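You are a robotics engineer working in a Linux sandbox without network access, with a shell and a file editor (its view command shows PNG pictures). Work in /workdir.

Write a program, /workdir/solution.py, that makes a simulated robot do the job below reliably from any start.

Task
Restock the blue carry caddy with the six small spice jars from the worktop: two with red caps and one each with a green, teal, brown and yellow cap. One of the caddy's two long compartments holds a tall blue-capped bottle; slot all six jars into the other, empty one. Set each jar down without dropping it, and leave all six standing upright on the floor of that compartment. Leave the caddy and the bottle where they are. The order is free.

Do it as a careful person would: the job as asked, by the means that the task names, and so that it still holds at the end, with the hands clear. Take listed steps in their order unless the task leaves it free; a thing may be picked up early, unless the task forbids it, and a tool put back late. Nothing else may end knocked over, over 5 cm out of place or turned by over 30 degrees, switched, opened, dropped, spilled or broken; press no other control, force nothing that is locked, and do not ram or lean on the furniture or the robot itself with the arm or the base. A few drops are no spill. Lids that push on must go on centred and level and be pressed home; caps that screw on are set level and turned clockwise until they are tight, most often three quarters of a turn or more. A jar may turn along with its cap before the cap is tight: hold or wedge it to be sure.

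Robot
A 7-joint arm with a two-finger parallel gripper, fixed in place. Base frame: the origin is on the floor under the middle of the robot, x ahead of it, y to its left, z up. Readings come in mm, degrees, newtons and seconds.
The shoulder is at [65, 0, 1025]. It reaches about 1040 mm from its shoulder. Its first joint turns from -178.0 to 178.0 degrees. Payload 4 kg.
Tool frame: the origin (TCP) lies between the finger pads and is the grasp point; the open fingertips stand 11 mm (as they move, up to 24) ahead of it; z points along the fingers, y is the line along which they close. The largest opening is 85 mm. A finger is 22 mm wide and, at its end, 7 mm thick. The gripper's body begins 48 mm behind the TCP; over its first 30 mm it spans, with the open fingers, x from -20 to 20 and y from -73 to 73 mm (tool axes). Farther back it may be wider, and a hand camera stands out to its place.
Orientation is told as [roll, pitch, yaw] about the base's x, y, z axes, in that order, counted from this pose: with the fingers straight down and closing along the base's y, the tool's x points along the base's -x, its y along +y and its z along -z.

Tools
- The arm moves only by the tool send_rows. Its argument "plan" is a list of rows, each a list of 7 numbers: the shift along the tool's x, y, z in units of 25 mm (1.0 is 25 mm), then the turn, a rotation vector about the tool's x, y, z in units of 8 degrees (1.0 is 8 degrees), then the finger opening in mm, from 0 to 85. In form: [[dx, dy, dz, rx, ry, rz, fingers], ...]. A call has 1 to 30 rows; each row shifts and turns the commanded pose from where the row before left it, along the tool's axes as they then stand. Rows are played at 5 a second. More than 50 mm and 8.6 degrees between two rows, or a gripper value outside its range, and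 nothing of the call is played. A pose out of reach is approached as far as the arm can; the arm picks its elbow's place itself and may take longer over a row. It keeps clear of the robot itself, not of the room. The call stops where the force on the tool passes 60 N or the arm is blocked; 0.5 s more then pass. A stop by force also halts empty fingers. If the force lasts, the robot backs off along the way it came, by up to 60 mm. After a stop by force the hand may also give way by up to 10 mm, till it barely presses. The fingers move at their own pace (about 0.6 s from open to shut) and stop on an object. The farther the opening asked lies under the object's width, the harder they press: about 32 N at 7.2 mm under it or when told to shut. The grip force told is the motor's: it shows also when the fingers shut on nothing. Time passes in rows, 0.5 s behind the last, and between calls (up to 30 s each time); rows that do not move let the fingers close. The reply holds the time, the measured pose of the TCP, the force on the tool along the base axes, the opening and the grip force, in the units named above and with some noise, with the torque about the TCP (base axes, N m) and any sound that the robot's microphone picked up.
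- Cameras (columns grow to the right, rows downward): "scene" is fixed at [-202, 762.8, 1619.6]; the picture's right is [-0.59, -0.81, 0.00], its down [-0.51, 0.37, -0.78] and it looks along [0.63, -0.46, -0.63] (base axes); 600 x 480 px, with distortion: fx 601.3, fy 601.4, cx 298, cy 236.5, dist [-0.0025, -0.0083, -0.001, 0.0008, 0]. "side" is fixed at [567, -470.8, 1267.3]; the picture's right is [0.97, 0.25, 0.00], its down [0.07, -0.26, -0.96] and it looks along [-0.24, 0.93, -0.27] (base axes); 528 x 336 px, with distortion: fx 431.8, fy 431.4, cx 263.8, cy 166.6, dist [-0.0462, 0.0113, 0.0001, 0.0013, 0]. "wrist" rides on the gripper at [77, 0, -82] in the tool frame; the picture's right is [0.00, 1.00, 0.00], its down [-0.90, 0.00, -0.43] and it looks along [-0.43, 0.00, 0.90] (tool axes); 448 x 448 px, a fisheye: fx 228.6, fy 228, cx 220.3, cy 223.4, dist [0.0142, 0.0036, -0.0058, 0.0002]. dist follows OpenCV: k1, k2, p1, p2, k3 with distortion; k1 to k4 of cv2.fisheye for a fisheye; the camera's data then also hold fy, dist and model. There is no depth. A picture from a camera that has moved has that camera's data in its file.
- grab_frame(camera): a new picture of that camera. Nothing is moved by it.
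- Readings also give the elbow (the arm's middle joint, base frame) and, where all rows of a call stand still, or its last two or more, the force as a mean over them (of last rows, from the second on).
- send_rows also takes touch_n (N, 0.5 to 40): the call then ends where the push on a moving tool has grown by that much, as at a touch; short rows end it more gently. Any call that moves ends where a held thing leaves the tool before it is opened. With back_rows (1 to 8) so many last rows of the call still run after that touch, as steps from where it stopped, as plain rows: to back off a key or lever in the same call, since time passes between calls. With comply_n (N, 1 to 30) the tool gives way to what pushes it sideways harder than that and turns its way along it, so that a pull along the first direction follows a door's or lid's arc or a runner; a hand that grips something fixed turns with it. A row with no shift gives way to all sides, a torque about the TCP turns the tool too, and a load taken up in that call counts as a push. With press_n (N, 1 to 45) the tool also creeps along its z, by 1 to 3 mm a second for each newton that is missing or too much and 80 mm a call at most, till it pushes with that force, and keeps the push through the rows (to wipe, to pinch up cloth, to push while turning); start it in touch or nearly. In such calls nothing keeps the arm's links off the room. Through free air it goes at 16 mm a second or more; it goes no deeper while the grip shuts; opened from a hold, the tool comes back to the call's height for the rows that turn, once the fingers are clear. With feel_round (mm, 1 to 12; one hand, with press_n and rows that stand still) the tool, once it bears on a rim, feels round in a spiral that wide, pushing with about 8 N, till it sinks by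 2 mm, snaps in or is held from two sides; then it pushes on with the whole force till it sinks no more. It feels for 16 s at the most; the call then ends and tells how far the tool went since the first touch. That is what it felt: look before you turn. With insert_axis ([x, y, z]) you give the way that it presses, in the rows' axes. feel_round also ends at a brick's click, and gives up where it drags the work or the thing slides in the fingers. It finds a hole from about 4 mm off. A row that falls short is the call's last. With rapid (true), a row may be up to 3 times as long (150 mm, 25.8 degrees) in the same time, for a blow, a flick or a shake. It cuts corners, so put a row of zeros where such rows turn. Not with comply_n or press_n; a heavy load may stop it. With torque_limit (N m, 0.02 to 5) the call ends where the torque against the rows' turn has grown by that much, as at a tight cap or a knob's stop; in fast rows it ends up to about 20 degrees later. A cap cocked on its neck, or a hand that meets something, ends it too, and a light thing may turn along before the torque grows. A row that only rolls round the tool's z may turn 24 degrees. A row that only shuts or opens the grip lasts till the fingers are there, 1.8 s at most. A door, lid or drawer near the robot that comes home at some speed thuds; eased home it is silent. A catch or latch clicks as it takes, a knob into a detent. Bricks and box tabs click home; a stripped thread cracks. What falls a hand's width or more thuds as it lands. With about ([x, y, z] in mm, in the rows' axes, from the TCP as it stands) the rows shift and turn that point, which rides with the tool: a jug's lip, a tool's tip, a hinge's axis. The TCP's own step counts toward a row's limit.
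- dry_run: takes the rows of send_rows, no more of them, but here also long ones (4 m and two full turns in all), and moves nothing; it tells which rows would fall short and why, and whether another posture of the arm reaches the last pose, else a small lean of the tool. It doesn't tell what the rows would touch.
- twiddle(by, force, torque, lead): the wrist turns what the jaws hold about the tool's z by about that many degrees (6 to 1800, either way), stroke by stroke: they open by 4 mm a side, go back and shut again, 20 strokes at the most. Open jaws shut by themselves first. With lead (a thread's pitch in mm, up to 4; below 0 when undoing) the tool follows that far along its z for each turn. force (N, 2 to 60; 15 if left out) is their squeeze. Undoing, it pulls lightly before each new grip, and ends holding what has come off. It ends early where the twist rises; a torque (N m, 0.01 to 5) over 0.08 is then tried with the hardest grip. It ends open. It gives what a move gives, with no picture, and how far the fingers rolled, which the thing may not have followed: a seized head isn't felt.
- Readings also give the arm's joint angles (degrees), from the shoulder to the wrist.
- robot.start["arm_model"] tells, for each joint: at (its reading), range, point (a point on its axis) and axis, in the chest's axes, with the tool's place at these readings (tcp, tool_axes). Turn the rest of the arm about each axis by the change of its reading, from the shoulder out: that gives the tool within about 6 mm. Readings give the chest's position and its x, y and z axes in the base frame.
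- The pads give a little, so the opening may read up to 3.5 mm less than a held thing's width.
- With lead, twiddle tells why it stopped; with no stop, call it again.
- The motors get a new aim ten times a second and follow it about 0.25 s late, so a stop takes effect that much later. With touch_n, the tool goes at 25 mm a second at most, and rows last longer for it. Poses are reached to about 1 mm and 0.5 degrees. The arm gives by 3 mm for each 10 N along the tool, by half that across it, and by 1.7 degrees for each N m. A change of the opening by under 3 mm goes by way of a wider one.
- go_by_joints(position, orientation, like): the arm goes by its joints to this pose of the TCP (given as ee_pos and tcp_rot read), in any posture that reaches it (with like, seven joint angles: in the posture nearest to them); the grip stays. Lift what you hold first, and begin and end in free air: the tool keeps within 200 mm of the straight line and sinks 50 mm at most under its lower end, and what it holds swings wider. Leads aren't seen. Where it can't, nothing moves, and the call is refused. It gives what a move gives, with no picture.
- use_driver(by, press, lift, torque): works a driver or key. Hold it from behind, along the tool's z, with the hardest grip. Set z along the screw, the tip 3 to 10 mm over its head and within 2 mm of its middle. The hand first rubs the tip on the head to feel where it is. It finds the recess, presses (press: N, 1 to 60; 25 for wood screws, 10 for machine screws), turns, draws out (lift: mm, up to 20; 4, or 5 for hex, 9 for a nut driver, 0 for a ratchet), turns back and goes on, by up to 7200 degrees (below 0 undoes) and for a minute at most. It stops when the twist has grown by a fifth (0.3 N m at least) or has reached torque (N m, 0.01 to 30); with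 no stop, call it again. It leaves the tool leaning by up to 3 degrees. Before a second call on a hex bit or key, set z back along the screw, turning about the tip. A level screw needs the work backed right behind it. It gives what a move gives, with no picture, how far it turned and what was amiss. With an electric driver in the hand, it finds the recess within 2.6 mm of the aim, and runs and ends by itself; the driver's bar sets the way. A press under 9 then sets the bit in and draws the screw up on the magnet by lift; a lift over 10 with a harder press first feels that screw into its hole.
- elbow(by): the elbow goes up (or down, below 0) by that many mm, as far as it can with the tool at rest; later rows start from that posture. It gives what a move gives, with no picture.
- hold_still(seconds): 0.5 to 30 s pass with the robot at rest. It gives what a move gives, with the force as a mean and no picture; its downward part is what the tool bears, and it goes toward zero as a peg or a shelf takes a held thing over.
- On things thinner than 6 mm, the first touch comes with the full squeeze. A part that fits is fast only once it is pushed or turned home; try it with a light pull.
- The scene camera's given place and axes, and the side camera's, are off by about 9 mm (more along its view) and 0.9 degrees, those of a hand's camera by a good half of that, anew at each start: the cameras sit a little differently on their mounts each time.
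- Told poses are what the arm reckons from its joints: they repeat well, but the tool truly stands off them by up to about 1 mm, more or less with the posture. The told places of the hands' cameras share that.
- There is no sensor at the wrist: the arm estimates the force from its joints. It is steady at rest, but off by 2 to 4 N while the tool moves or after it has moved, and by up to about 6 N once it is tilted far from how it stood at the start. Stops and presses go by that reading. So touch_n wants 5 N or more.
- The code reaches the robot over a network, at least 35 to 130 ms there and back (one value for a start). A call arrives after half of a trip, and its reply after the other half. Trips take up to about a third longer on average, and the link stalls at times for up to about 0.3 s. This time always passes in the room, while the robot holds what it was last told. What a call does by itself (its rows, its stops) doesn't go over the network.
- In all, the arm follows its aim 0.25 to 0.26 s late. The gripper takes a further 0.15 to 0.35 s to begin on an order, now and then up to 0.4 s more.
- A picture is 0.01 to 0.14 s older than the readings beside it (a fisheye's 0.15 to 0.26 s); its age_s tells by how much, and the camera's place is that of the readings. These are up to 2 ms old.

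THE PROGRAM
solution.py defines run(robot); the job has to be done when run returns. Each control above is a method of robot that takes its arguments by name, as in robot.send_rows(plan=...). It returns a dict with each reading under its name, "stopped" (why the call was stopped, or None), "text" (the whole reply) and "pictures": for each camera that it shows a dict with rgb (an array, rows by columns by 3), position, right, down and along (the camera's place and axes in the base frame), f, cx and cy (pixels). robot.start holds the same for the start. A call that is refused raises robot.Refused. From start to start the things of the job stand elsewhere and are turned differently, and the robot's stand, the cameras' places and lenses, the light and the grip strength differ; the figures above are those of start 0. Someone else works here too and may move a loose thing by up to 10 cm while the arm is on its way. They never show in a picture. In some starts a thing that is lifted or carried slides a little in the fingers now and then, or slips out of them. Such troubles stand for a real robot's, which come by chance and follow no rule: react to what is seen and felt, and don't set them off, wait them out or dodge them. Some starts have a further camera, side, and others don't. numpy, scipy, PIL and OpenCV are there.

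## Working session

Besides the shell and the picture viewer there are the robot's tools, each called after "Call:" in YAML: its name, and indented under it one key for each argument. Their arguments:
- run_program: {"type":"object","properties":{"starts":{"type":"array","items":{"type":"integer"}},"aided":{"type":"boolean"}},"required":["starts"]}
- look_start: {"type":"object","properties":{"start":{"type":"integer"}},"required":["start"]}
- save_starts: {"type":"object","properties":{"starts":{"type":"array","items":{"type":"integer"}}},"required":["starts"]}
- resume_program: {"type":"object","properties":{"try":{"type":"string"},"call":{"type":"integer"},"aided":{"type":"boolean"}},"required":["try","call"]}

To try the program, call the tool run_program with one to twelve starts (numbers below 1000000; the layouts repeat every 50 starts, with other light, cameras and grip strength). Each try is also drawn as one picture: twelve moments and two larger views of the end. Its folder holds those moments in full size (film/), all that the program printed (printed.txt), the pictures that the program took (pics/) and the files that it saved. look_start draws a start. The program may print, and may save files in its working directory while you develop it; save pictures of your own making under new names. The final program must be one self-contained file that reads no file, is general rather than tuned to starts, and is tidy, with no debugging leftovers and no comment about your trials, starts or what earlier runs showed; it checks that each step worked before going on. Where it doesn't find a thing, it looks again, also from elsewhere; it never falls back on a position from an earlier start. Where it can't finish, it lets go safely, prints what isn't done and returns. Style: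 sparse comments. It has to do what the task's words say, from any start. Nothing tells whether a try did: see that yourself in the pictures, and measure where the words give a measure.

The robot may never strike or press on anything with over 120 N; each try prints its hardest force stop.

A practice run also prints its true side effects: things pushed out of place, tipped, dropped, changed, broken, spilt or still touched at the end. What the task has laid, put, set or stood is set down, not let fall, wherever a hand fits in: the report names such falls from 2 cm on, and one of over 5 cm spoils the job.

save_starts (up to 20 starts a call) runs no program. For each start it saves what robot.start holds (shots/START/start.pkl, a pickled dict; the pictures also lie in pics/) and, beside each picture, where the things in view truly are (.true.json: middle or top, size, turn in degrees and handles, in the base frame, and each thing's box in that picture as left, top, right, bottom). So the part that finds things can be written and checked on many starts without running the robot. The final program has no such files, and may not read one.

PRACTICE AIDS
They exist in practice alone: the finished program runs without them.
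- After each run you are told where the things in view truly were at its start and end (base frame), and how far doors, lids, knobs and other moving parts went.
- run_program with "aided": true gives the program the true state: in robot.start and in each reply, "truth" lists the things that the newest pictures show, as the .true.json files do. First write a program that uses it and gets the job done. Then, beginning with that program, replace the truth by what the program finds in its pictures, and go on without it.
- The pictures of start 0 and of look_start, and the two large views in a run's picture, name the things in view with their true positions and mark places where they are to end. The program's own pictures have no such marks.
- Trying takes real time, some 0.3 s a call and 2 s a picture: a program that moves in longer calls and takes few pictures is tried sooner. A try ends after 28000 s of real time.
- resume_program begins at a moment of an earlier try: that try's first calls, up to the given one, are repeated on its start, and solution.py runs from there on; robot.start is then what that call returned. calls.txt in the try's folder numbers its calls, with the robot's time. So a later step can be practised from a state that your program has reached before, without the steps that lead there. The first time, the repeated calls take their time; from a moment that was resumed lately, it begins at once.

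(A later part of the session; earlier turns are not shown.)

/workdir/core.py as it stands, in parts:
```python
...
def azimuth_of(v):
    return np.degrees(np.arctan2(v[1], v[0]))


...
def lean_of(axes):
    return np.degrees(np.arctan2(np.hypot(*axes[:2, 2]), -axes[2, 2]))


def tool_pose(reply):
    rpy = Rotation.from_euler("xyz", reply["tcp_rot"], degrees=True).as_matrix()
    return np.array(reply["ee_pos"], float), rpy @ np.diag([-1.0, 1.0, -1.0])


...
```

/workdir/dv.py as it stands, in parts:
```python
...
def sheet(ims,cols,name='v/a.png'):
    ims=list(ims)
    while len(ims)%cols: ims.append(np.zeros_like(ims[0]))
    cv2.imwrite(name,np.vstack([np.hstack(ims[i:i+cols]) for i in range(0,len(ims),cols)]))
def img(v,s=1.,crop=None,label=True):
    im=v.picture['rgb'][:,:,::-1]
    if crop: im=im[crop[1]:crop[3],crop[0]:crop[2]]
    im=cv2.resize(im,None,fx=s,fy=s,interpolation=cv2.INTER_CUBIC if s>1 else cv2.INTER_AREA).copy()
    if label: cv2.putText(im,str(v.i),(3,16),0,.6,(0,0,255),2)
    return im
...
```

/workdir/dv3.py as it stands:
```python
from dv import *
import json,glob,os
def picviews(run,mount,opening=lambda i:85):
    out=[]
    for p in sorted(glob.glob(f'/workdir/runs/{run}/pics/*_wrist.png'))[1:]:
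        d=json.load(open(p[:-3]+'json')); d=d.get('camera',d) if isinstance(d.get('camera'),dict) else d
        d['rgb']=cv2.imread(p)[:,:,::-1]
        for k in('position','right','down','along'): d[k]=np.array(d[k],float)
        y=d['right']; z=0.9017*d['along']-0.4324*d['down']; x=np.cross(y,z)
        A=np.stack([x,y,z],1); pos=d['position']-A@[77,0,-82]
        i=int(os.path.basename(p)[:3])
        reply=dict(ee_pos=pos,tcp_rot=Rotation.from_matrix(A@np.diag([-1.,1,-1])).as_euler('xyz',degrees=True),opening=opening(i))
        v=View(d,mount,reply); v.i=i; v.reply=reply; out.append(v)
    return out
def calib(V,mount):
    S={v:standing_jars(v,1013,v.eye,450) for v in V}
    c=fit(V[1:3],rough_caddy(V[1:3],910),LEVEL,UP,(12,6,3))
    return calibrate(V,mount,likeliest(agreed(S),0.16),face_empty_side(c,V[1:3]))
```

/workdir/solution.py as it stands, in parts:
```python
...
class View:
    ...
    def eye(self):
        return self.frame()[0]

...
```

Call:
run_program:
  starts: [1003,2517,3129,4731,5842,6956,7268,8374,9485,10590,11611,12722]

```text
start 1003: the program ran to its end; ended at 262 s after 128 calls; force stops 0; side effects: none; picture: runs/031_start1003/film.png
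truly, at the start (base frame, mm): spice jar middle [382.0, 379.0, 960.0], turned -133.0 degrees; spice jar middle [455.0, 337.0, 960.0], turned -33.0 degrees; spice jar middle [188.0, 612.0, 960.0], turned -145.0 degrees; spice jar middle [320.0, 431.0, 960.0], turned 6.0 degrees; spice jar middle [89.0, 528.0, 960.0], turned -82.0 degrees; spice jar middle [423.0, 500.0, 960.0], turned 71.0 degrees; lid middle [89.0, 528.0, 1004.0], turned -82.0 degrees; lid middle [320.0, 431.0, 1004.0], turned 6.0 degrees; lid middle [188.0, 612.0, 1004.0], turned -145.0 degrees; lid middle [382.0, 379.0, 1004.0], turned -133.0 degrees; lid middle [423.0, 500.0, 1004.0], turned 71.0 degrees; lid middle [455.0, 337.0, 1004.0], turned -33.0 degrees
truly, at the end (base frame, mm): spice jar middle [472.0, 198.0, 964.0], turned -164.0 degrees; spice jar middle [527.0, 197.0, 964.0], turned -58.0 degrees; spice jar middle [668.0, 354.0, 964.0], turned 129.0 degrees; spice jar middle [524.0, 253.0, 964.0], turned -2.0 degrees; spice jar middle [587.0, 259.0, 964.0], turned 112.0 degrees; spice jar middle [621.0, 314.0, 964.0], turned 16.0 degrees; lid middle [656.0, 192.0, 1141.0], turned -45.0 degrees; lid middle [587.0, 259.0, 1008.0], turned 112.0 degrees; lid middle [527.0, 197.0, 1008.0], turned -58.0 degrees; lid middle [524.0, 253.0, 1008.0], turned -2.0 degrees; vinegar bottle middle [656.0, 192.0, 1030.0], turned -45.0 degrees; lid middle [621.0, 314.0, 1008.0], turned 16.0 degrees; lid middle [472.0, 198.0, 1008.0], turned -164.0 degrees; carry caddy middle [615.0, 234.0, 1015.0], turned 45.0 degrees; lid middle [668.0, 354.0, 1008.0], turned 129.0 degrees; grind nut of the pepper mill middle [535.0, 465.0, 941.0], turned to 135.0 degrees (shut 0.0, open 270.0)
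truly, parts that move: grind nut of the pepper mill turns from 0 (shut) to 270 (open) degrees: 135 at the start, 135 to 135 on the way, 135 at the end; head of the pepper mill turns from 0 (shut) to 360 (open) degrees: -0 at the start, -0 to -0 on the way, -0 at the end; base unit drawer slides from 0 (shut) to 475 (open) mm: 0 at the start, 0 to 0 on the way, 0 at the end
All six jars stand in the caddy.

start 2517: the program ran to its end; ended at 259 s after 128 calls; force stops 0; side effects: none; picture: runs/031_start2517/film.png
truly, at the start (base frame, mm): spice jar middle [467.0, 287.0, 960.0], turned 31.0 degrees; caddy top [644.0, 204.0, 914.0], turned 45.0 degrees; spice jar middle [533.0, 372.0, 960.0], turned -87.0 degrees; spice jar middle [337.0, 575.0, 960.0], turned 76.0 degrees; spice jar middle [348.0, 308.0, 960.0], turned -122.0 degrees; spice jar middle [305.0, 450.0, 960.0], turned 136.0 degrees; spice jar middle [463.0, 466.0, 960.0], turned -176.0 degrees; lid middle [727.0, 122.0, 1141.0], turned -45.0 degrees; lid middle [467.0, 287.0, 1004.0], turned 31.0 degrees; carry caddy middle [686.0, 163.0, 1015.0], turned 45.0 degrees; vinegar bottle middle [727.0, 122.0, 1030.0], turned -45.0 degrees; lid middle [348.0, 308.0, 1004.0], turned -122.0 degrees; lid middle [533.0, 372.0, 1004.0], turned -87.0 degrees
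truly, at the end (base frame, mm): spice jar middle [595.0, 181.0, 964.0], turned -90.0 degrees; spice jar middle [661.0, 186.0, 964.0], turned -161.0 degrees; spice jar middle [739.0, 284.0, 964.0], turned 4.0 degrees; spice jar middle [546.0, 128.0, 964.0], turned -155.0 degrees; spice jar middle [597.0, 125.0, 964.0], turned -18.0 degrees; spice jar middle [692.0, 242.0, 964.0], turned 133.0 degrees; lid middle [727.0, 122.0, 1141.0], turned -45.0 degrees; lid middle [661.0, 186.0, 1008.0], turned -161.0 degrees; lid middle [597.0, 125.0, 1008.0], turned -18.0 degrees; lid middle [595.0, 181.0, 1008.0], turned -90.0 degrees; vinegar bottle middle [727.0, 122.0, 1030.0], turned -45.0 degrees; lid middle [692.0, 242.0, 1008.0], turned 133.0 degrees; lid middle [546.0, 128.0, 1008.0], turned -155.0 degrees; carry caddy middle [686.0, 163.0, 1015.0], turned 45.0 degrees; lid middle [739.0, 284.0, 1008.0], turned 4.0 degrees; grind nut of the pepper mill middle [606.0, 394.0, 941.0], turned to 135.0 degrees (shut 0.0, open 270.0)
truly, parts that move: grind nut of the pepper mill turns from 0 (shut) to 270 (open) degrees: 135 at the start, 135 to 135 on the way, 135 at the end; head of the pepper mill turns from 0 (shut) to 360 (open) degrees: -0 at the start, -0 to -0 on the way, -0 at the end; base unit drawer slides from 0 (shut) to 475 (open) mm: 0 at the start, 0 to 0 on the way, 0 at the end; second top base unit drawer slides from 0 (shut) to 475 (open) mm: 0 at the start, 0 to 0 on the way, 0 at the end
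All six jars stand in the caddy.

start 3129: the program ran to its end; ended at 254 s after 128 calls; force stops 0; side effects: none; picture: runs/031_start3129/film.png
truly, at the start (base frame, mm): spice jar middle [415.0, 233.0, 960.0], turned 57.0 degrees; spice jar middle [531.0, 248.0, 960.0], turned -134.0 degrees; spice jar middle [442.0, 373.0, 960.0], turned 62.0 degrees; spice jar middle [301.0, 248.0, 960.0], turned -173.0 degrees; spice jar middle [373.0, 416.0, 960.0], turned -10.0 degrees; spice jar middle [259.0, 516.0, 960.0], turned -28.0 degrees; lid middle [259.0, 516.0, 1004.0], turned -28.0 degrees; lid middle [301.0, 248.0, 1004.0], turned -173.0 degrees; lid middle [373.0, 416.0, 1004.0], turned -10.0 degrees; lid middle [415.0, 233.0, 1004.0], turned 57.0 degrees; lid middle [442.0, 373.0, 1004.0], turned 62.0 degrees
truly, at the end (base frame, mm): spice jar middle [559.0, 145.0, 964.0], turned 122.0 degrees; spice jar middle [624.0, 154.0, 964.0], turned -132.0 degrees; spice jar middle [655.0, 208.0, 964.0], turned -46.0 degrees; spice jar middle [506.0, 92.0, 964.0], turned 161.0 degrees; spice jar middle [561.0, 93.0, 964.0], turned -150.0 degrees; spice jar middle [703.0, 247.0, 964.0], turned -107.0 degrees; lid middle [692.0, 86.0, 1141.0], turned -45.0 degrees; lid middle [624.0, 154.0, 1008.0], turned -132.0 degrees; lid middle [559.0, 145.0, 1008.0], turned 122.0 degrees; lid middle [561.0, 93.0, 1008.0], turned -150.0 degrees; lid middle [655.0, 208.0, 1008.0], turned -46.0 degrees; vinegar bottle middle [692.0, 86.0, 1030.0], turned -45.0 degrees; lid middle [506.0, 92.0, 1008.0], turned 161.0 degrees; carry caddy middle [651.0, 127.0, 1015.0], turned 45.0 degrees; lid middle [703.0, 247.0, 1008.0], turned -107.0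 degrees; grind nut of the pepper mill middle [571.0, 359.0, 941.0], turned to 135.0 degrees (shut 0.0, open 270.0)
truly, parts that move: grind nut of the pepper mill turns from 0 (shut) to 270 (open) degrees: 135 at the start, 135 to 135 on the way, 135 at the end; head of the pepper mill turns from 0 (shut) to 360 (open) degrees: -0 at the start, -0 to -0 on the way, -0 at the end; base unit drawer slides from 0 (shut) to 475 (open) mm: 0 at the start, 0 to 0 on the way, 0 at the end; second top base unit drawer slides from 0 (shut) to 475 (open) mm: 0 at the start, 0 to 0 on the way, 0 at the end
All six jars stand in the caddy.

start 4731: the program ran to its end; ended at 252 s after 128 calls; force stops 0; side effects: none; picture: runs/031_start4731/film.png
truly, at the start (base frame, mm): spice jar middle [485.0, 484.0, 960.0], turned -162.0 degrees; caddy top [680.0, 240.0, 914.0], turned 45.0 degrees; spice jar middle [570.0, 338.0, 960.0], turned -47.0 degrees; spice jar middle [305.0, 625.0, 960.0], turned -49.0 degrees; spice jar middle [428.0, 323.0, 960.0], turned -127.0 degrees; spice jar middle [231.0, 598.0, 960.0], turned -106.0 degrees; spice jar middle [430.0, 533.0, 960.0], turned -26.0 degrees; lid middle [428.0, 323.0, 1004.0], turned -127.0 degrees; lid middle [570.0, 338.0, 1004.0], turned -47.0 degrees; lid middle [763.0, 157.0, 1141.0], turned -45.0 degrees; lid middle [485.0, 484.0, 1004.0], turned -162.0 degrees; carry caddy middle [721.0, 198.0, 1015.0], turned 45.0 degrees
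truly, at the end (base frame, mm): spice jar middle [696.0, 225.0, 964.0], turned 117.0 degrees; spice jar middle [631.0, 216.0, 964.0], turned -112.0 degrees; spice jar middle [773.0, 319.0, 964.0], turned -79.0 degrees; spice jar middle [577.0, 163.0, 964.0], turned -151.0 degrees; spice jar middle [633.0, 162.0, 964.0], turned 136.0 degrees; spice jar middle [727.0, 279.0, 964.0], turned -21.0 degrees; lid middle [763.0, 157.0, 1141.0], turned -45.0 degrees; lid middle [633.0, 162.0, 1008.0], turned 136.0 degrees; lid middle [631.0, 216.0, 1008.0], turned -112.0 degrees; lid middle [577.0, 163.0, 1008.0], turned -151.0 degrees; lid middle [696.0, 225.0, 1008.0], turned 117.0 degrees; vinegar bottle middle [763.0, 157.0, 1030.0], turned -45.0 degrees; lid middle [727.0, 279.0, 1008.0], turned -21.0 degrees; carry caddy middle [721.0, 198.0, 1015.0], turned 45.0 degrees; lid middle [773.0, 319.0, 1008.0], turned -79.0 degrees; grind nut of the pepper mill middle [641.0, 430.0, 941.0], turned to 135.0 degrees (shut 0.0, open 270.0)
truly, parts that move: grind nut of the pepper mill turns from 0 (shut) to 270 (open) degrees: 135 at the start, 135 to 135 on the way, 135 at the end; head of the pepper mill turns from 0 (shut) to 360 (open) degrees: -0 at the start, -0 to -0 on the way, -0 at the end; base unit drawer slides from 0 (shut) to 475 (open) mm: 0 at the start, 0 to 0 on the way, 0 at the end
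All six jars stand in the caddy.

start 5842: the program ran to its end; ended at 266 s after 127 calls; force stops 0; side effects: none; picture: runs/031_start5842/film.png
truly, at the start (base frame, mm): spice jar middle [364.0, 455.0, 960.0], turned 167.0 degrees; caddy top [538.0, 240.0, 914.0], turned 45.0 degrees; spice jar middle [349.0, 209.0, 960.0], turned -138.0 degrees; spice jar middle [207.0, 409.0, 960.0], turned -15.0 degrees; spice jar middle [231.0, 507.0, 960.0], turned 49.0 degrees; spice jar middle [126.0, 433.0, 960.0], turned -28.0 degrees; spice jar middle [180.0, 599.0, 960.0], turned -162.0 degrees; lid middle [349.0, 209.0, 1004.0], turned -138.0 degrees; lid middle [621.0, 157.0, 1141.0], turned -45.0 degrees; carry caddy middle [580.0, 198.0, 1015.0], turned 45.0 degrees; lid middle [207.0, 409.0, 1004.0], turned -15.0 degrees; vinegar bottle middle [621.0, 157.0, 1030.0], turned -45.0 degrees; lid middle [364.0, 455.0, 1004.0], turned 167.0 degrees; lid middle [126.0, 433.0, 1004.0], turned -28.0 degrees; grind nut of the pepper mill middle [500.0, 429.0, 941.0], turned to 135.0 degrees (shut 0.0, open 270.0); lid middle [231.0, 507.0, 1004.0], turned 49.0 degrees
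truly, at the end (base frame, mm): spice jar middle [585.0, 280.0, 964.0], turned 86.0 degrees; spice jar middle [439.0, 163.0, 964.0], turned -90.0 degrees; spice jar middle [489.0, 218.0, 964.0], turned 17.0 degrees; spice jar middle [554.0, 223.0, 964.0], turned -94.0 degrees; spice jar middle [492.0, 164.0, 964.0], turned -81.0 degrees; spice jar middle [634.0, 317.0, 964.0], turned 103.0 degrees; lid middle [621.0, 157.0, 1141.0], turned -45.0 degrees; lid middle [554.0, 223.0, 1008.0], turned -94.0 degrees; lid middle [492.0, 164.0, 1008.0], turned -81.0 degrees; lid middle [489.0, 218.0, 1008.0], turned 17.0 degrees; vinegar bottle middle [621.0, 157.0, 1030.0], turned -45.0 degrees; lid middle [585.0, 280.0, 1008.0], turned 86.0 degrees; lid middle [439.0, 163.0, 1008.0], turned -90.0 degrees; carry caddy middle [580.0, 198.0, 1015.0], turned 45.0 degrees; lid middle [634.0, 317.0, 1008.0], turned 103.0 degrees; grind nut of the pepper mill middle [500.0, 429.0, 941.0], turned to 135.0 degrees (shut 0.0, open 270.0)
truly, parts that move: grind nut of the pepper mill turns from 0 (shut) to 270 (open) degrees: 135 at the start, 135 to 135 on the way, 135 at the end; head of the pepper mill turns from 0 (shut) to 360 (open) degrees: -0 at the start, -0 to -0 on the way, -0 at the end; base unit drawer slides from 0 (shut) to 475 (open) mm: 0 at the start, 0 to 0 on the way, 0 at the end; second top base unit drawer slides from 0 (shut) to 475 (open) mm: 0 at the start, 0 to 0 on the way, 0 at the end
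All six jars stand in the caddy.

start 6956: the program ran to its end; ended at 273 s after 130 calls; force stops 0; side effects: none; picture: runs/031_start6956/film.png
truly, at the start (base frame, mm): spice jar middle [329.0, 295.0, 960.0], turned -72.0 degrees; caddy top [538.0, 240.0, 914.0], turned 45.0 degrees; spice jar middle [372.0, 477.0, 960.0], turned -163.0 degrees; spice jar middle [295.0, 384.0, 960.0], turned -107.0 degrees; spice jar middle [228.0, 344.0, 960.0], turned -173.0 degrees; spice jar middle [225.0, 607.0, 960.0], turned -169.0 degrees; spice jar middle [162.0, 477.0, 960.0], turned 113.0 degrees; lid middle [621.0, 157.0, 1141.0], turned -45.0 degrees; vinegar bottle middle [621.0, 157.0, 1030.0], turned -45.0 degrees; carry caddy middle [580.0, 198.0, 1015.0], turned 45.0 degrees; lid middle [329.0, 295.0, 1004.0], turned -72.0 degrees; lid middle [295.0, 384.0, 1004.0], turned -107.0 degrees; lid middle [228.0, 344.0, 1004.0], turned -173.0 degrees; grind nut of the pepper mill middle [500.0, 429.0, 941.0], turned to 135.0 degrees (shut 0.0, open 270.0); second top base unit drawer middle [731.0, 99.0, 780.0], slid to 0.0 (shut 0.0, open 475.0); head of the pepper mill middle [523.0, 453.0, 941.0], turned to -0.0 degrees (shut 0.0, open 360.0)
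truly, at the end (base frame, mm): spice jar middle [490.0, 220.0, 964.0], turned -18.0 degrees; spice jar middle [586.0, 281.0, 964.0], turned 138.0 degrees; spice jar middle [492.0, 163.0, 964.0], turned 87.0 degrees; spice jar middle [440.0, 164.0, 964.0], turned 140.0 degrees; spice jar middle [633.0, 318.0, 964.0], turned 100.0 degrees; spice jar middle [553.0, 225.0, 964.0], turned -53.0 degrees; lid middle [621.0, 157.0, 1141.0], turned -45.0 degrees; lid middle [553.0, 225.0, 1008.0], turned -53.0 degrees; lid middle [492.0, 163.0, 1008.0], turned 87.0 degrees; lid middle [490.0, 220.0, 1008.0], turned -18.0 degrees; vinegar bottle middle [621.0, 157.0, 1030.0], turned -45.0 degrees; lid middle [586.0, 281.0, 1008.0], turned 138.0 degrees; lid middle [440.0, 164.0, 1008.0], turned 140.0 degrees; carry caddy middle [580.0, 198.0, 1015.0], turned 45.0 degrees; lid middle [633.0, 318.0, 1008.0], turned 100.0 degrees; grind nut of the pepper mill middle [500.0, 429.0, 941.0], turned to 135.0 degrees (shut 0.0, open 270.0)
truly, parts that move: grind nut of the pepper mill turns from 0 (shut) to 270 (open) degrees: 135 at the start, 135 to 135 on the way, 135 at the end; second top base unit drawer slides from 0 (shut) to 475 (open) mm: 0 at the start, 0 to 0 on the way, 0 at the end; head of the pepper mill turns from 0 (shut) to 360 (open) degrees: -0 at the start, -0 to -0 on the way, -0 at the end; base unit drawer slides from 0 (shut) to 475 (open) mm: 0 at the start, 0 to 0 on the way, 0 at the end
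All six jars stand in the caddy.

start 7268: the program ran to its end; ended at 253 s after 128 calls; force stops 0; side effects: none; picture: runs/031_start7268/film.png
truly, at the start (base frame, mm): spice jar middle [514.0, 312.0, 960.0], turned 47.0 degrees; caddy top [609.0, 240.0, 914.0], turned 45.0 degrees; spice jar middle [409.0, 226.0, 960.0], turned 143.0 degrees; spice jar middle [432.0, 302.0, 960.0], turned -64.0 degrees; spice jar middle [340.0, 258.0, 960.0], turned 131.0 degrees; spice jar middle [314.0, 579.0, 960.0], turned -26.0 degrees; spice jar middle [165.0, 549.0, 960.0], turned 17.0 degrees; lid middle [409.0, 226.0, 1004.0], turned 143.0 degrees; lid middle [340.0, 258.0, 1004.0], turned 131.0 degrees; lid middle [432.0, 302.0, 1004.0], turned -64.0 degrees; lid middle [692.0, 157.0, 1141.0], turned -45.0 degrees; lid middle [514.0, 312.0, 1004.0], turned 47.0 degrees; vinegar bottle middle [692.0, 157.0, 1030.0], turned -45.0 degrees; carry caddy middle [650.0, 198.0, 1015.0], turned 45.0 degrees
truly, at the end (base frame, mm): spice jar middle [622.0, 226.0, 964.0], turned 33.0 degrees; spice jar middle [560.0, 218.0, 964.0], turned -99.0 degrees; spice jar middle [561.0, 165.0, 964.0], turned -85.0 degrees; spice jar middle [508.0, 164.0, 964.0], turned -131.0 degrees; spice jar middle [704.0, 321.0, 964.0], turned -103.0 degrees; spice jar middle [654.0, 280.0, 964.0], turned -74.0 degrees; lid middle [692.0, 157.0, 1141.0], turned -45.0 degrees; lid middle [622.0, 226.0, 1008.0], turned 33.0 degrees; lid middle [561.0, 165.0, 1008.0], turned -85.0 degrees; lid middle [560.0, 218.0, 1008.0], turned -99.0 degrees; vinegar bottle middle [692.0, 157.0, 1030.0], turned -45.0 degrees; lid middle [654.0, 280.0, 1008.0], turned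 -74.0 degrees; lid middle [508.0, 164.0, 1008.0], turned -131.0 degrees; carry caddy middle [650.0, 198.0, 1015.0], turned 45.0 degrees; lid middle [704.0, 321.0, 1008.0], turned -103.0 degrees; grind nut of the pepper mill middle [571.0, 430.0, 941.0], turned to 135.0 degrees (shut 0.0, open 270.0)
truly, parts that move: grind nut of the pepper mill turns from 0 (shut) to 270 (open) degrees: 135 at the start, 135 to 135 on the way, 135 at the end; head of the pepper mill turns from 0 (shut) to 360 (open) degrees: -0 at the start, -0 to -0 on the way, -0 at the end; base unit drawer slides from 0 (shut) to 475 (open) mm: 0 at the start, 0 to 0 on the way, 0 at the end
All six jars stand in the caddy.

start 8374: the program ran to its end; ended at 281 s after 135 calls; force stops 0; side effects: none; picture: runs/031_start8374/film.png
truly, at the start (base frame, mm): spice jar middle [503.0, 381.0, 960.0], turned -135.0 degrees; caddy top [644.0, 275.0, 914.0], turned 45.0 degrees; spice jar middle [415.0, 260.0, 960.0], turned -124.0 degrees; spice jar middle [385.0, 370.0, 960.0], turned -40.0 degrees; spice jar middle [532.0, 323.0, 960.0], turned 39.0 degrees; spice jar middle [282.0, 417.0, 960.0], turned 14.0 degrees; spice jar middle [224.0, 586.0, 960.0], turned -36.0 degrees; lid middle [415.0, 260.0, 1004.0], turned -124.0 degrees; lid middle [385.0, 370.0, 1004.0], turned -40.0 degrees; lid middle [532.0, 323.0, 1004.0], turned 39.0 degrees; lid middle [503.0, 381.0, 1004.0], turned -135.0 degrees; lid middle [282.0, 417.0, 1004.0], turned 14.0 degrees; lid middle [727.0, 192.0, 1141.0], turned -45.0 degrees; carry caddy middle [686.0, 234.0, 1015.0], turned 45.0 degrees; vinegar bottle middle [727.0, 192.0, 1030.0], turned -45.0 degrees
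truly, at the end (base frame, mm): spice jar middle [693.0, 316.0, 964.0], turned 106.0 degrees; spice jar middle [546.0, 200.0, 964.0], turned -138.0 degrees; spice jar middle [598.0, 200.0, 964.0], turned 180.0 degrees; spice jar middle [660.0, 260.0, 964.0], turned 43.0 degrees; spice jar middle [596.0, 252.0, 964.0], turned -151.0 degrees; spice jar middle [738.0, 355.0, 964.0], turned -120.0 degrees; lid middle [727.0, 192.0, 1141.0], turned -45.0 degrees; lid middle [598.0, 200.0, 1008.0], turned 180.0 degrees; lid middle [596.0, 252.0, 1008.0], turned -151.0 degrees; lid middle [660.0, 260.0, 1008.0], turned 43.0 degrees; lid middle [546.0, 200.0, 1008.0], turned -138.0 degrees; vinegar bottle middle [727.0, 192.0, 1030.0], turned -45.0 degrees; lid middle [693.0, 316.0, 1008.0], turned 106.0 degrees; carry caddy middle [686.0, 234.0, 1015.0], turned 45.0 degrees; lid middle [738.0, 355.0, 1008.0], turned -120.0 degrees; grind nut of the pepper mill middle [606.0, 465.0, 941.0], turned to 135.0 degrees (shut 0.0, open 270.0)
truly, parts that move: grind nut of the pepper mill turns from 0 (shut) to 270 (open) degrees: 135 at the start, 135 to 135 on the way, 135 at the end; head of the pepper mill turns from 0 (shut) to 360 (open) degrees: -0 at the start, -0 to -0 on the way, -0 at the end; base unit drawer slides from 0 (shut) to 475 (open) mm: 0 at the start, 0 to 0 on the way, 0 at the end
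All six jars stand in the caddy.

start 9485: the program ran to its end; ended at 269 s after 128 calls; force stops 0; side effects: none; picture: runs/031_start9485/film.png
truly, at the start (base frame, mm): spice jar middle [360.0, 179.0, 960.0], turned -157.0 degrees; spice jar middle [295.0, 388.0, 960.0], turned 123.0 degrees; spice jar middle [190.0, 400.0, 960.0], turned 148.0 degrees; spice jar middle [248.0, 308.0, 960.0], turned -33.0 degrees; spice jar middle [164.0, 528.0, 960.0], turned 170.0 degrees; spice jar middle [367.0, 287.0, 960.0], turned 62.0 degrees; lid middle [190.0, 400.0, 1004.0], turned 148.0 degrees; lid middle [248.0, 308.0, 1004.0], turned -33.0 degrees; lid middle [295.0, 388.0, 1004.0], turned 123.0 degrees; lid middle [164.0, 528.0, 1004.0], turned 170.0 degrees; lid middle [367.0, 287.0, 1004.0], turned 62.0 degrees; lid middle [360.0, 179.0, 1004.0], turned -157.0 degrees
truly, at the end (base frame, mm): spice jar middle [474.0, 129.0, 964.0], turned -140.0 degrees; spice jar middle [621.0, 244.0, 964.0], turned 148.0 degrees; spice jar middle [588.0, 188.0, 964.0], turned -32.0 degrees; spice jar middle [523.0, 182.0, 964.0], turned 5.0 degrees; spice jar middle [669.0, 281.0, 964.0], turned 79.0 degrees; spice jar middle [527.0, 127.0, 964.0], turned -100.0 degrees; lid middle [657.0, 122.0, 1141.0], turned -45.0 degrees; lid middle [588.0, 188.0, 1008.0], turned -32.0 degrees; lid middle [527.0, 127.0, 1008.0], turned -100.0 degrees; lid middle [523.0, 182.0, 1008.0], turned 5.0 degrees; vinegar bottle middle [657.0, 122.0, 1030.0], turned -45.0 degrees; lid middle [621.0, 244.0, 1008.0], turned 148.0 degrees; lid middle [474.0, 129.0, 1008.0], turned -140.0 degrees; carry caddy middle [615.0, 163.0, 1015.0], turned 45.0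 degrees; lid middle [669.0, 281.0, 1008.0], turned 79.0 degrees; grind nut of the pepper mill middle [535.0, 394.0, 941.0], turned to 135.0 degrees (shut 0.0, open 270.0)
truly, parts that move: grind nut of the pepper mill turns from 0 (shut) to 270 (open) degrees: 135 at the start, 135 to 135 on the way, 135 at the end; head of the pepper mill turns from 0 (shut) to 360 (open) degrees: -0 at the start, -0 to -0 on the way, -0 at the end; base unit drawer slides from 0 (shut) to 475 (open) mm: 0 at the start, 0 to 0 on the way, 0 at the end; second top base unit drawer slides from 0 (shut) to 475 (open) mm: 0 at the start, 0 to 0 on the way, 0 at the end
All six jars stand in the caddy.

start 10590: the program ran to its end; ended at 262 s after 128 calls; force stops 0; side effects: none; picture: runs/031_start10590/film.png
truly, at the start (base frame, mm): spice jar middle [382.0, 187.0, 960.0], turned -27.0 degrees; spice jar middle [453.0, 368.0, 960.0], turned 79.0 degrees; spice jar middle [362.0, 438.0, 960.0], turned 7.0 degrees; spice jar middle [341.0, 314.0, 960.0], turned 33.0 degrees; spice jar middle [218.0, 340.0, 960.0], turned 86.0 degrees; spice jar middle [200.0, 626.0, 960.0], turned -122.0 degrees; lid middle [218.0, 340.0, 1004.0], turned 86.0 degrees; lid middle [200.0, 626.0, 1004.0], turned -122.0 degrees; lid middle [341.0, 314.0, 1004.0], turned 33.0 degrees; lid middle [362.0, 438.0, 1004.0], turned 7.0 degrees; lid middle [382.0, 187.0, 1004.0], turned -27.0 degrees; lid middle [453.0, 368.0, 1004.0], turned 79.0 degrees; base unit drawer middle [344.0, 486.0, 780.0], slid to 0.0 (shut 0.0, open 475.0)
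truly, at the end (base frame, mm): spice jar middle [473.0, 128.0, 964.0], turned 20.0 degrees; spice jar middle [621.0, 242.0, 964.0], turned -1.0 degrees; spice jar middle [588.0, 189.0, 964.0], turned -118.0 degrees; spice jar middle [526.0, 127.0, 964.0], turned -134.0 degrees; spice jar middle [524.0, 184.0, 964.0], turned 117.0 degrees; spice jar middle [669.0, 283.0, 964.0], turned 148.0 degrees; lid middle [657.0, 121.0, 1141.0], turned -45.0 degrees; lid middle [588.0, 189.0, 1008.0], turned -118.0 degrees; lid middle [526.0, 127.0, 1008.0], turned -134.0 degrees; lid middle [524.0, 184.0, 1008.0], turned 117.0 degrees; vinegar bottle middle [657.0, 121.0, 1030.0], turned -45.0 degrees; lid middle [621.0, 242.0, 1008.0], turned -1.0 degrees; lid middle [473.0, 128.0, 1008.0], turned 20.0 degrees; carry caddy middle [615.0, 163.0, 1015.0], turned 45.0 degrees; lid middle [669.0, 283.0, 1008.0], turned 148.0 degrees; grind nut of the pepper mill middle [535.0, 394.0, 941.0], turned to 135.0 degrees (shut 0.0, open 270.0)
truly, parts that move: base unit drawer slides from 0 (shut) to 475 (open) mm: 0 at the start, 0 to 0 on the way, 0 at the end; grind nut of the pepper mill turns from 0 (shut) to 270 (open) degrees: 135 at the start, 135 to 135 on the way, 135 at the end; head of the pepper mill turns from 0 (shut) to 360 (open) degrees: -0 at the start, -0 to -0 on the way, -0 at the end
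All six jars stand in the caddy.

start 11611: the program ran to its end; ended at 253 s after 128 calls; force stops 0; side effects: none; picture: runs/031_start11611/film.png
truly, at the start (base frame, mm): spice jar middle [218.0, 307.0, 960.0], turned -132.0 degrees; caddy top [538.0, 240.0, 914.0], turned 45.0 degrees; spice jar middle [408.0, 427.0, 960.0], turned -3.0 degrees; spice jar middle [244.0, 513.0, 960.0], turned 160.0 degrees; spice jar middle [293.0, 565.0, 960.0], turned 25.0 degrees; spice jar middle [264.0, 356.0, 960.0], turned 162.0 degrees; spice jar middle [168.0, 608.0, 960.0], turned -159.0 degrees; lid middle [218.0, 307.0, 1004.0], turned -132.0 degrees; lid middle [264.0, 356.0, 1004.0], turned 162.0 degrees; lid middle [621.0, 157.0, 1141.0], turned -45.0 degrees; lid middle [408.0, 427.0, 1004.0], turned -3.0 degrees; carry caddy middle [580.0, 198.0, 1015.0], turned 45.0 degrees; vinegar bottle middle [621.0, 157.0, 1030.0], turned -45.0 degrees; grind nut of the pepper mill middle [500.0, 429.0, 941.0], turned to 135.0 degrees (shut 0.0, open 270.0); lid middle [244.0, 513.0, 1004.0], turned 160.0 degrees; head of the pepper mill middle [523.0, 453.0, 941.0], turned to -0.0 degrees (shut 0.0, open 360.0)
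truly, at the end (base frame, mm): spice jar middle [438.0, 163.0, 964.0], turned -178.0 degrees; spice jar middle [553.0, 223.0, 964.0], turned -119.0 degrees; spice jar middle [492.0, 162.0, 964.0], turned 13.0 degrees; spice jar middle [586.0, 278.0, 964.0], turned -22.0 degrees; spice jar middle [488.0, 220.0, 964.0], turned -164.0 degrees; spice jar middle [634.0, 317.0, 964.0], turned 105.0 degrees; lid middle [621.0, 157.0, 1141.0], turned -45.0 degrees; lid middle [553.0, 223.0, 1008.0], turned -119.0 degrees; lid middle [492.0, 162.0, 1008.0], turned 13.0 degrees; lid middle [488.0, 220.0, 1008.0], turned -164.0 degrees; vinegar bottle middle [621.0, 157.0, 1030.0], turned -45.0 degrees; lid middle [586.0, 278.0, 1008.0], turned -22.0 degrees; lid middle [438.0, 163.0, 1008.0], turned -178.0 degrees; carry caddy middle [580.0, 198.0, 1015.0], turned 45.0 degrees; lid middle [634.0, 317.0, 1008.0], turned 105.0 degrees; grind nut of the pepper mill middle [500.0, 429.0, 941.0], turned to 135.0 degrees (shut 0.0, open 270.0)
truly, parts that move: grind nut of the pepper mill turns from 0 (shut) to 270 (open) degrees: 135 at the start, 135 to 135 on the way, 135 at the end; head of the pepper mill turns from 0 (shut) to 360 (open) degrees: -0 at the start, -0 to -0 on the way, -0 at the end; base unit drawer slides from 0 (shut) to 475 (open) mm: 0 at the start, 0 to 0 on the way, 0 at the end
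All six jars stand in the caddy.

start 12722: the program ran to its end; ended at 261 s after 128 calls; force stops 0; side effects: none; picture: runs/031_start12722/film.png
truly, at the start (base frame, mm): spice jar middle [503.0, 292.0, 960.0], turned -86.0 degrees; spice jar middle [405.0, 492.0, 960.0], turned -4.0 degrees; spice jar middle [333.0, 521.0, 960.0], turned 130.0 degrees; spice jar middle [397.0, 337.0, 960.0], turned 42.0 degrees; spice jar middle [255.0, 422.0, 960.0], turned -133.0 degrees; spice jar middle [300.0, 369.0, 960.0], turned -151.0 degrees; lid middle [503.0, 292.0, 1004.0], turned -86.0 degrees; lid middle [397.0, 337.0, 1004.0], turned 42.0 degrees; lid middle [727.0, 122.0, 1141.0], turned -45.0 degrees; carry caddy middle [686.0, 163.0, 1015.0], turned 45.0 degrees; vinegar bottle middle [727.0, 122.0, 1030.0], turned -45.0 degrees; lid middle [300.0, 369.0, 1004.0], turned -151.0 degrees
truly, at the end (base frame, mm): spice jar middle [659.0, 189.0, 964.0], turned -110.0 degrees; spice jar middle [739.0, 283.0, 964.0], turned -133.0 degrees; spice jar middle [691.0, 243.0, 964.0], turned 66.0 degrees; spice jar middle [597.0, 127.0, 964.0], turned -110.0 degrees; spice jar middle [595.0, 181.0, 964.0], turned 45.0 degrees; spice jar middle [543.0, 127.0, 964.0], turned 167.0 degrees; lid middle [727.0, 122.0, 1141.0], turned -45.0 degrees; lid middle [659.0, 189.0, 1008.0], turned -110.0 degrees; lid middle [597.0, 127.0, 1008.0], turned -110.0 degrees; lid middle [595.0, 181.0, 1008.0], turned 45.0 degrees; vinegar bottle middle [727.0, 122.0, 1030.0], turned -45.0 degrees; lid middle [691.0, 243.0, 1008.0], turned 66.0 degrees; lid middle [543.0, 127.0, 1008.0], turned 167.0 degrees; carry caddy middle [686.0, 163.0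, 1015.0], turned 45.0 degrees; lid middle [739.0, 283.0, 1008.0], turned -133.0 degrees; grind nut of the pepper mill middle [606.0, 394.0, 941.0], turned to 135.0 degrees (shut 0.0, open 270.0)
truly, parts that move: grind nut of the pepper mill turns from 0 (shut) to 270 (open) degrees: 135 at the start, 135 to 135 on the way, 135 at the end; head of the pepper mill turns from 0 (shut) to 360 (open) degrees: -0 at the start, -0 to -0 on the way, -0 at the end; base unit drawer slides from 0 (shut) to 475 (open) mm: 0 at the start, 0 to 0 on the way, 0 at the end; second top base unit drawer slides from 0 (shut) to 475 (open) mm: 0 at the start, 0 to 0 on the way, 0 at the end
All six jars stand in the caddy.
```

```bash
cd /workdir && cat > /tmp/chk.py <<'E'
import numpy as np, cv2, glob
R={1003:((615,234),[(472,198),(527,197),(668,354),(524,253),(587,259),(621,314)]),
2517:((686,163),[(595,181),(661,186),(739,284),(546,128),(597,125),(692,242)]),
3129:((651,127),[(559,145),(624,154),(655,208),(506,92),(561,93),(703,247)]),
4731:((721,198),[(696,225),(631,216),(773,319),(577,163),(633,162),(727,279)]),
5842:((580,198),[(585,280),(439,163),(489,218),(554,223),(492,164),(634,317)]),
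6956:((580,198),[(490,220),(586,281),(492,163),(440,164),(633,318),(553,225)]),
7268:((650,198),[(622,226),(560,218),(561,165),(508,164),(704,321),(654,280)]),
8374:((686,234),[(693,316),(546,200),(598,200),(660,260),(596,252),(738,355)]),
9485:((615,163),[(474,129),(621,244),(588,188),(523,182),(669,281),(527,127)]),
10590:((615,163),[(473,128),(621,242),(588,189),(526,127),(524,184),(669,283)]),
11611:((580,198),[(438,163),(553,223),(492,162),(586,278),(488,220),(634,317)]),
12722:((686,163),[(659,189),(739,283),(691,243),(597,127),(595,181),(543,127)])}
A=np.array([[1,1],[-1,1]])/2**.5
ims=[]
for s,(c,j) in R.items():
    p=(np.array(j)-c)@A.T
    d=np.linalg.norm(p[:,None]-p,axis=2)+1e3*np.eye(6)
    print(s,'end wall',round(160-21.5-abs(p[:,0]).max(),1),'side wall',round(110-21.5-p[:,1].max(),1),'divider',round(p[:,1].min()-6-21.5,1),'between',round(d.min()-43,1))
    f=sorted(glob.glob(f'runs/031_start{s}/pics/*_wrist.png'))[-1]
    im=cv2.resize(cv2.imread(f),(330,330),interpolation=cv2.INTER_AREA); cv2.putText(im,str(s),(3,16),0,.6,(0,255,255),2); ims.append(im)
cv2.imwrite('/tmp/ends.png',np.vstack([np.hstack(ims[i:i+4]) for i in (0,4,8)]))
E
python /tmp/chk.py
for s in 1003 6956 8374; do echo $s; awk '{printf "%s", ($4=="send_rows"?"r":($4=="grab_frame"?"G":"J"))}' runs/031_start$s/calls.txt; echo; done; echo 46;  awk '{printf "%s", ($4=="send_rows"?"r":($4=="grab_frame"?"G":"J"))}' runs/030_start46/calls.txt; echo; md5sum solution.py runs/031_start1003/solution.py runs/030_start49/solution.py
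```

```text
1003 end wall 11.9 side wall 10.7 divider 8.6 between 12.0
2517 end wall 14.8 side wall 11.4 divider 6.4 between 8.1
3129 end wall 11.2 side wall 10.7 divider 10.7 between 9.0
4731 end wall 11.9 side wall 11.4 divider 9.3 between 11.0
5842 end wall 14.0 side wall 10.0 divider 8.6 between 10.0
6956 end wall 15.5 side wall 9.3 divider 10.0 between 9.0
7268 end wall 13.3 side wall 10.7 divider 12.1 between 10.0
8374 end wall 15.5 side wall 12.1 divider 9.3 between 9.0
9485 end wall 14.8 side wall 10.0 divider 9.3 between 10.0
10590 end wall 13.3 side wall 9.3 divider 10.0 between 10.0
11611 end wall 13.3 side wall 7.9 divider 9.3 between 11.0
12722 end wall 11.9 side wall 11.4 divider 10.0 between 11.0
1003
rJrGrGrGrGrGrGrGrGrGrGrrrrrGrGrrrrGrGrGrrrrrGrGrrrrGrGrGrrrrrGrGrrrrGrGrGrrrrrGrGrrrrGrGrGrrrrrGrGrrrrGrGrGrrrrrGrGrrrrGrrrGrGrG
6956
rJrGrGrGrGrGrGrGrGrGrGrrrrrGrGrrrrGrGrGrrrrrGrGrrrrGrGrGrrrrrGrGrrrrGrGrGrrrrrGrGrrrrGrGrGrrrrrGrGrrrrGrGrGrrrrrGrGrGrrrrGrrrGrGrG
8374
rJrGrGrGrGrGrGrGrGrGrGrrrrrGrGrrrrGrGrGrrrrrGrGrrrrGrGrGrrrrrGrGrrrrGrGrGrrrrrGrJrrGrGrGrrrrGrGrGrrrrrGrGrrrrGrGrGrrrrrGrGrrrrGrrrGrGrG
46
rJrGrGrGrGrGrGrGrGrGrGrrrrrGrGrrrrGrGrGrrrrrGrGrrrrGrGrGrrrrrGrGrrrrGrGrGrrrrrGrGrrrrGrGrGrrrrrGrGrrrrGrGrGrrrrrGrJrrGrGJrrGrrrrGrrrGrGrG
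c7765d310a2c161e690ce62f0b8b77ad  solution.py
c7765d310a2c161e690ce62f0b8b77ad  runs/031_start1003/solution.py
c7765d310a2c161e690ce62f0b8b77ad  runs/030_start49/solution.py
```

View /tmp/ends.png

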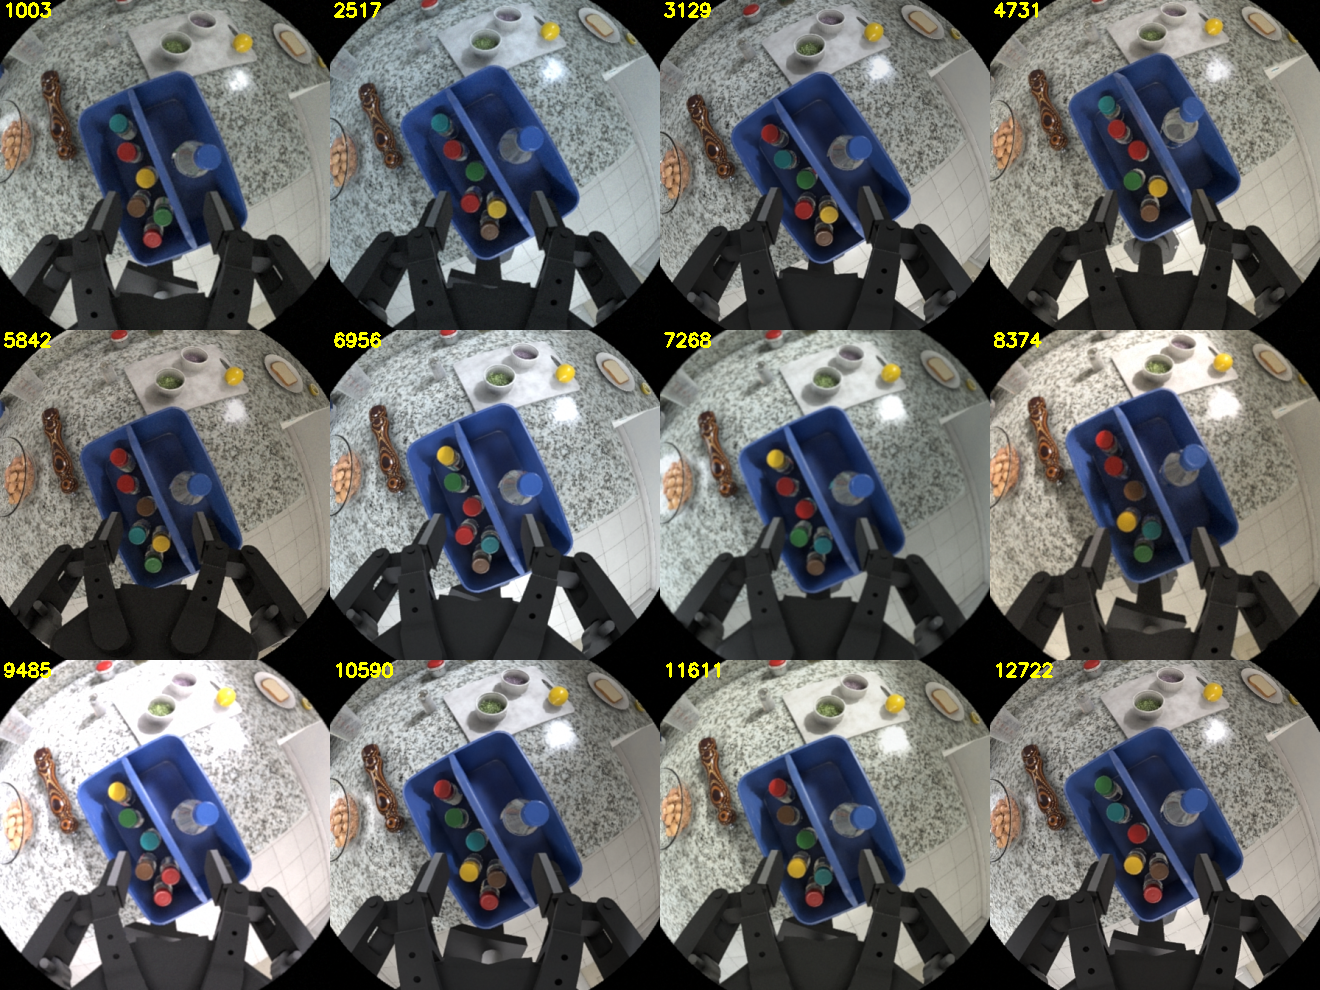

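View /tmp/o49.png

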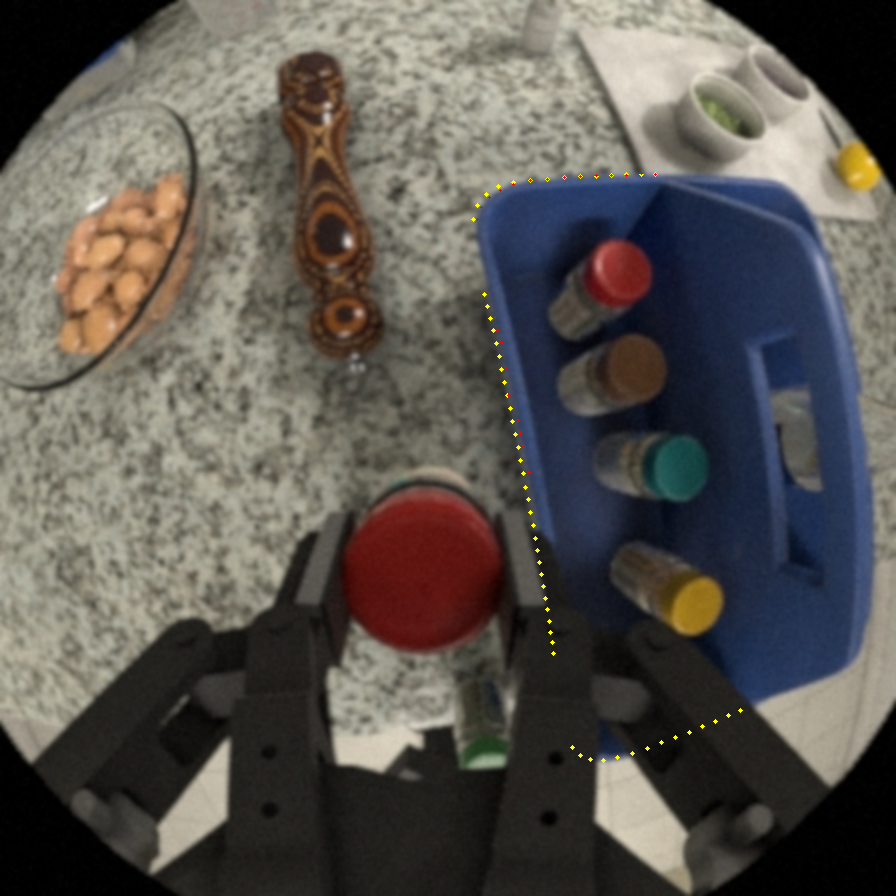

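```bash
cd /workdir && cat > /tmp/a69.py <<'E'
import sys; sys.path.insert(0,'/workdir')
from dv3 import *
mount=np.zeros(6)
V=picviews('031_start6956',mount,lambda i:85)
print([v.i for v in V])
c=calib(V[:8],mount); print(mount.round(2))
V=picviews('031_start6956',mount,lambda i:38)
L=V[-9:-3]
ims=[]
for v in L:
    pos,ax=tool_pose(v.reply)
    print(v.i,pos.round(1),round(lean_of(ax),1),round(azimuth_of(ax[:,1]),1))
    ims.append(img(v,1.9,(110,170,340,400)))
sheet(ims,3,'/tmp/s69.png')
E
python /tmp/a69.py; sed -n 104,124p runs/031_start6956/calls.txt
```

```text
[5, 7, 10, 13, 15, 18, 20, 23, 26, 28, 36, 38, 45, 48, 50, 58, 60, 67, 69, 72, 80, 82, 88, 91, 93, 100, 102, 108, 111, 113, 120, 122, 128, 130, 133, 139, 142, 144, 150, 154, 156, 159]
[ 7.1   5.08 -2.78  0.26  0.07 -0.26]
130 [ 228.5  344.6 1153.7] 0.3 -26.1
133 [ 228.2  345.8 1053.4] 0.2 -26.1
139 [ 377.7  245.5 1152.6] 0.3 -56.9
142 [ 437.6  164.1 1171.1] 0.2 -73.9
144 [ 438.7  164.5 1153. ] 0.2 -73.9
150 [ 438.6  164.4 1153.1] 0.3 -73.9
104 227.7 s send_rows
105 227.9 s grab_frame
106 230.2 s send_rows
107 230.3 s grab_frame
108 231.4 s send_rows
109 233.4 s send_rows
110 235.2 s send_rows
111 238.1 s send_rows
112 241.2 s send_rows
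113 241.3 s grab_frame
114 244.0 s send_rows
115 244.1 s grab_frame
116 246.2 s send_rows
117 246.3 s grab_frame
118 251.8 s send_rows
119 255.0 s send_rows
120 256.4 s send_rows
121 258.9 s send_rows
122 259.0 s grab_frame
123 260.5 s send_rows
124 261.6 s send_rows
```

View /tmp/s69.png

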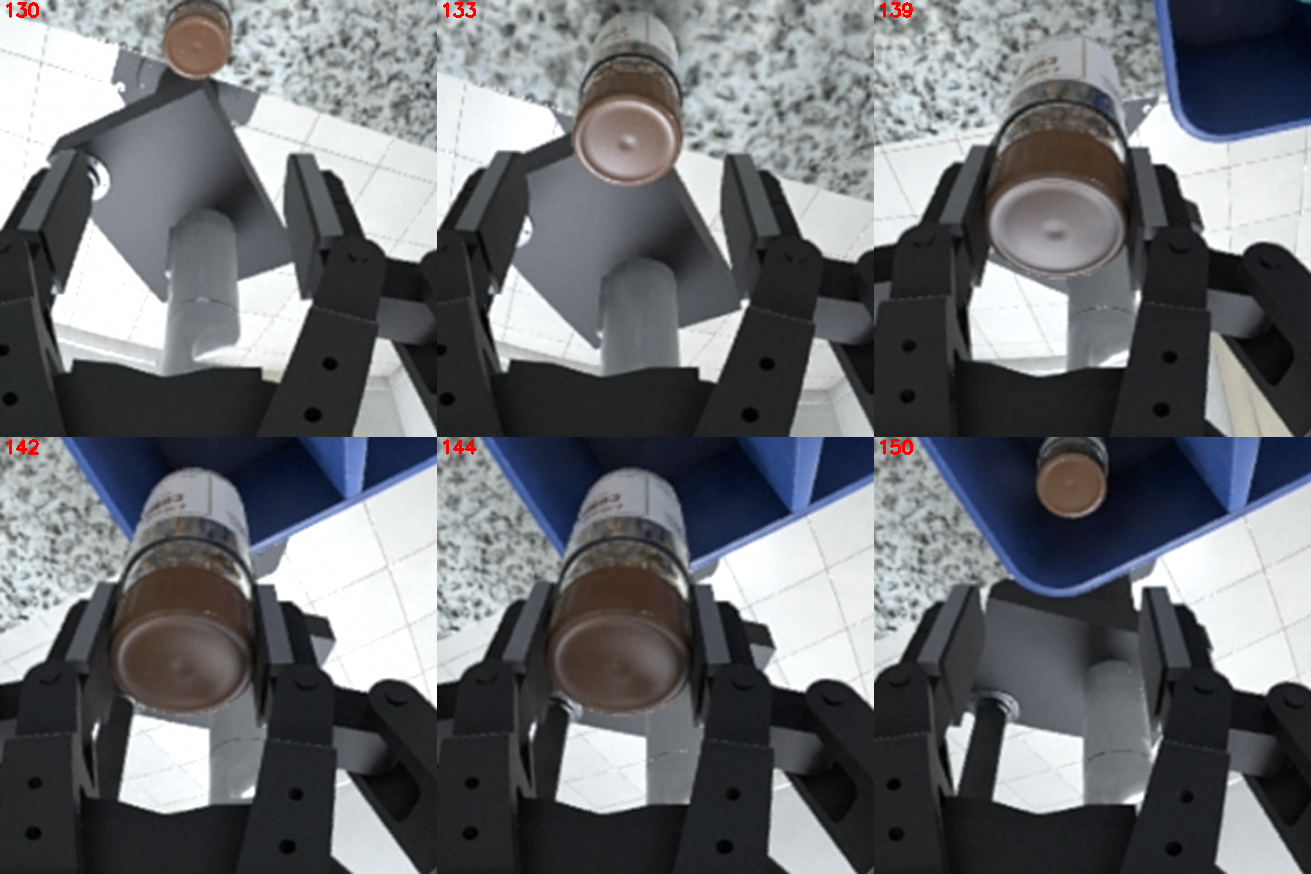

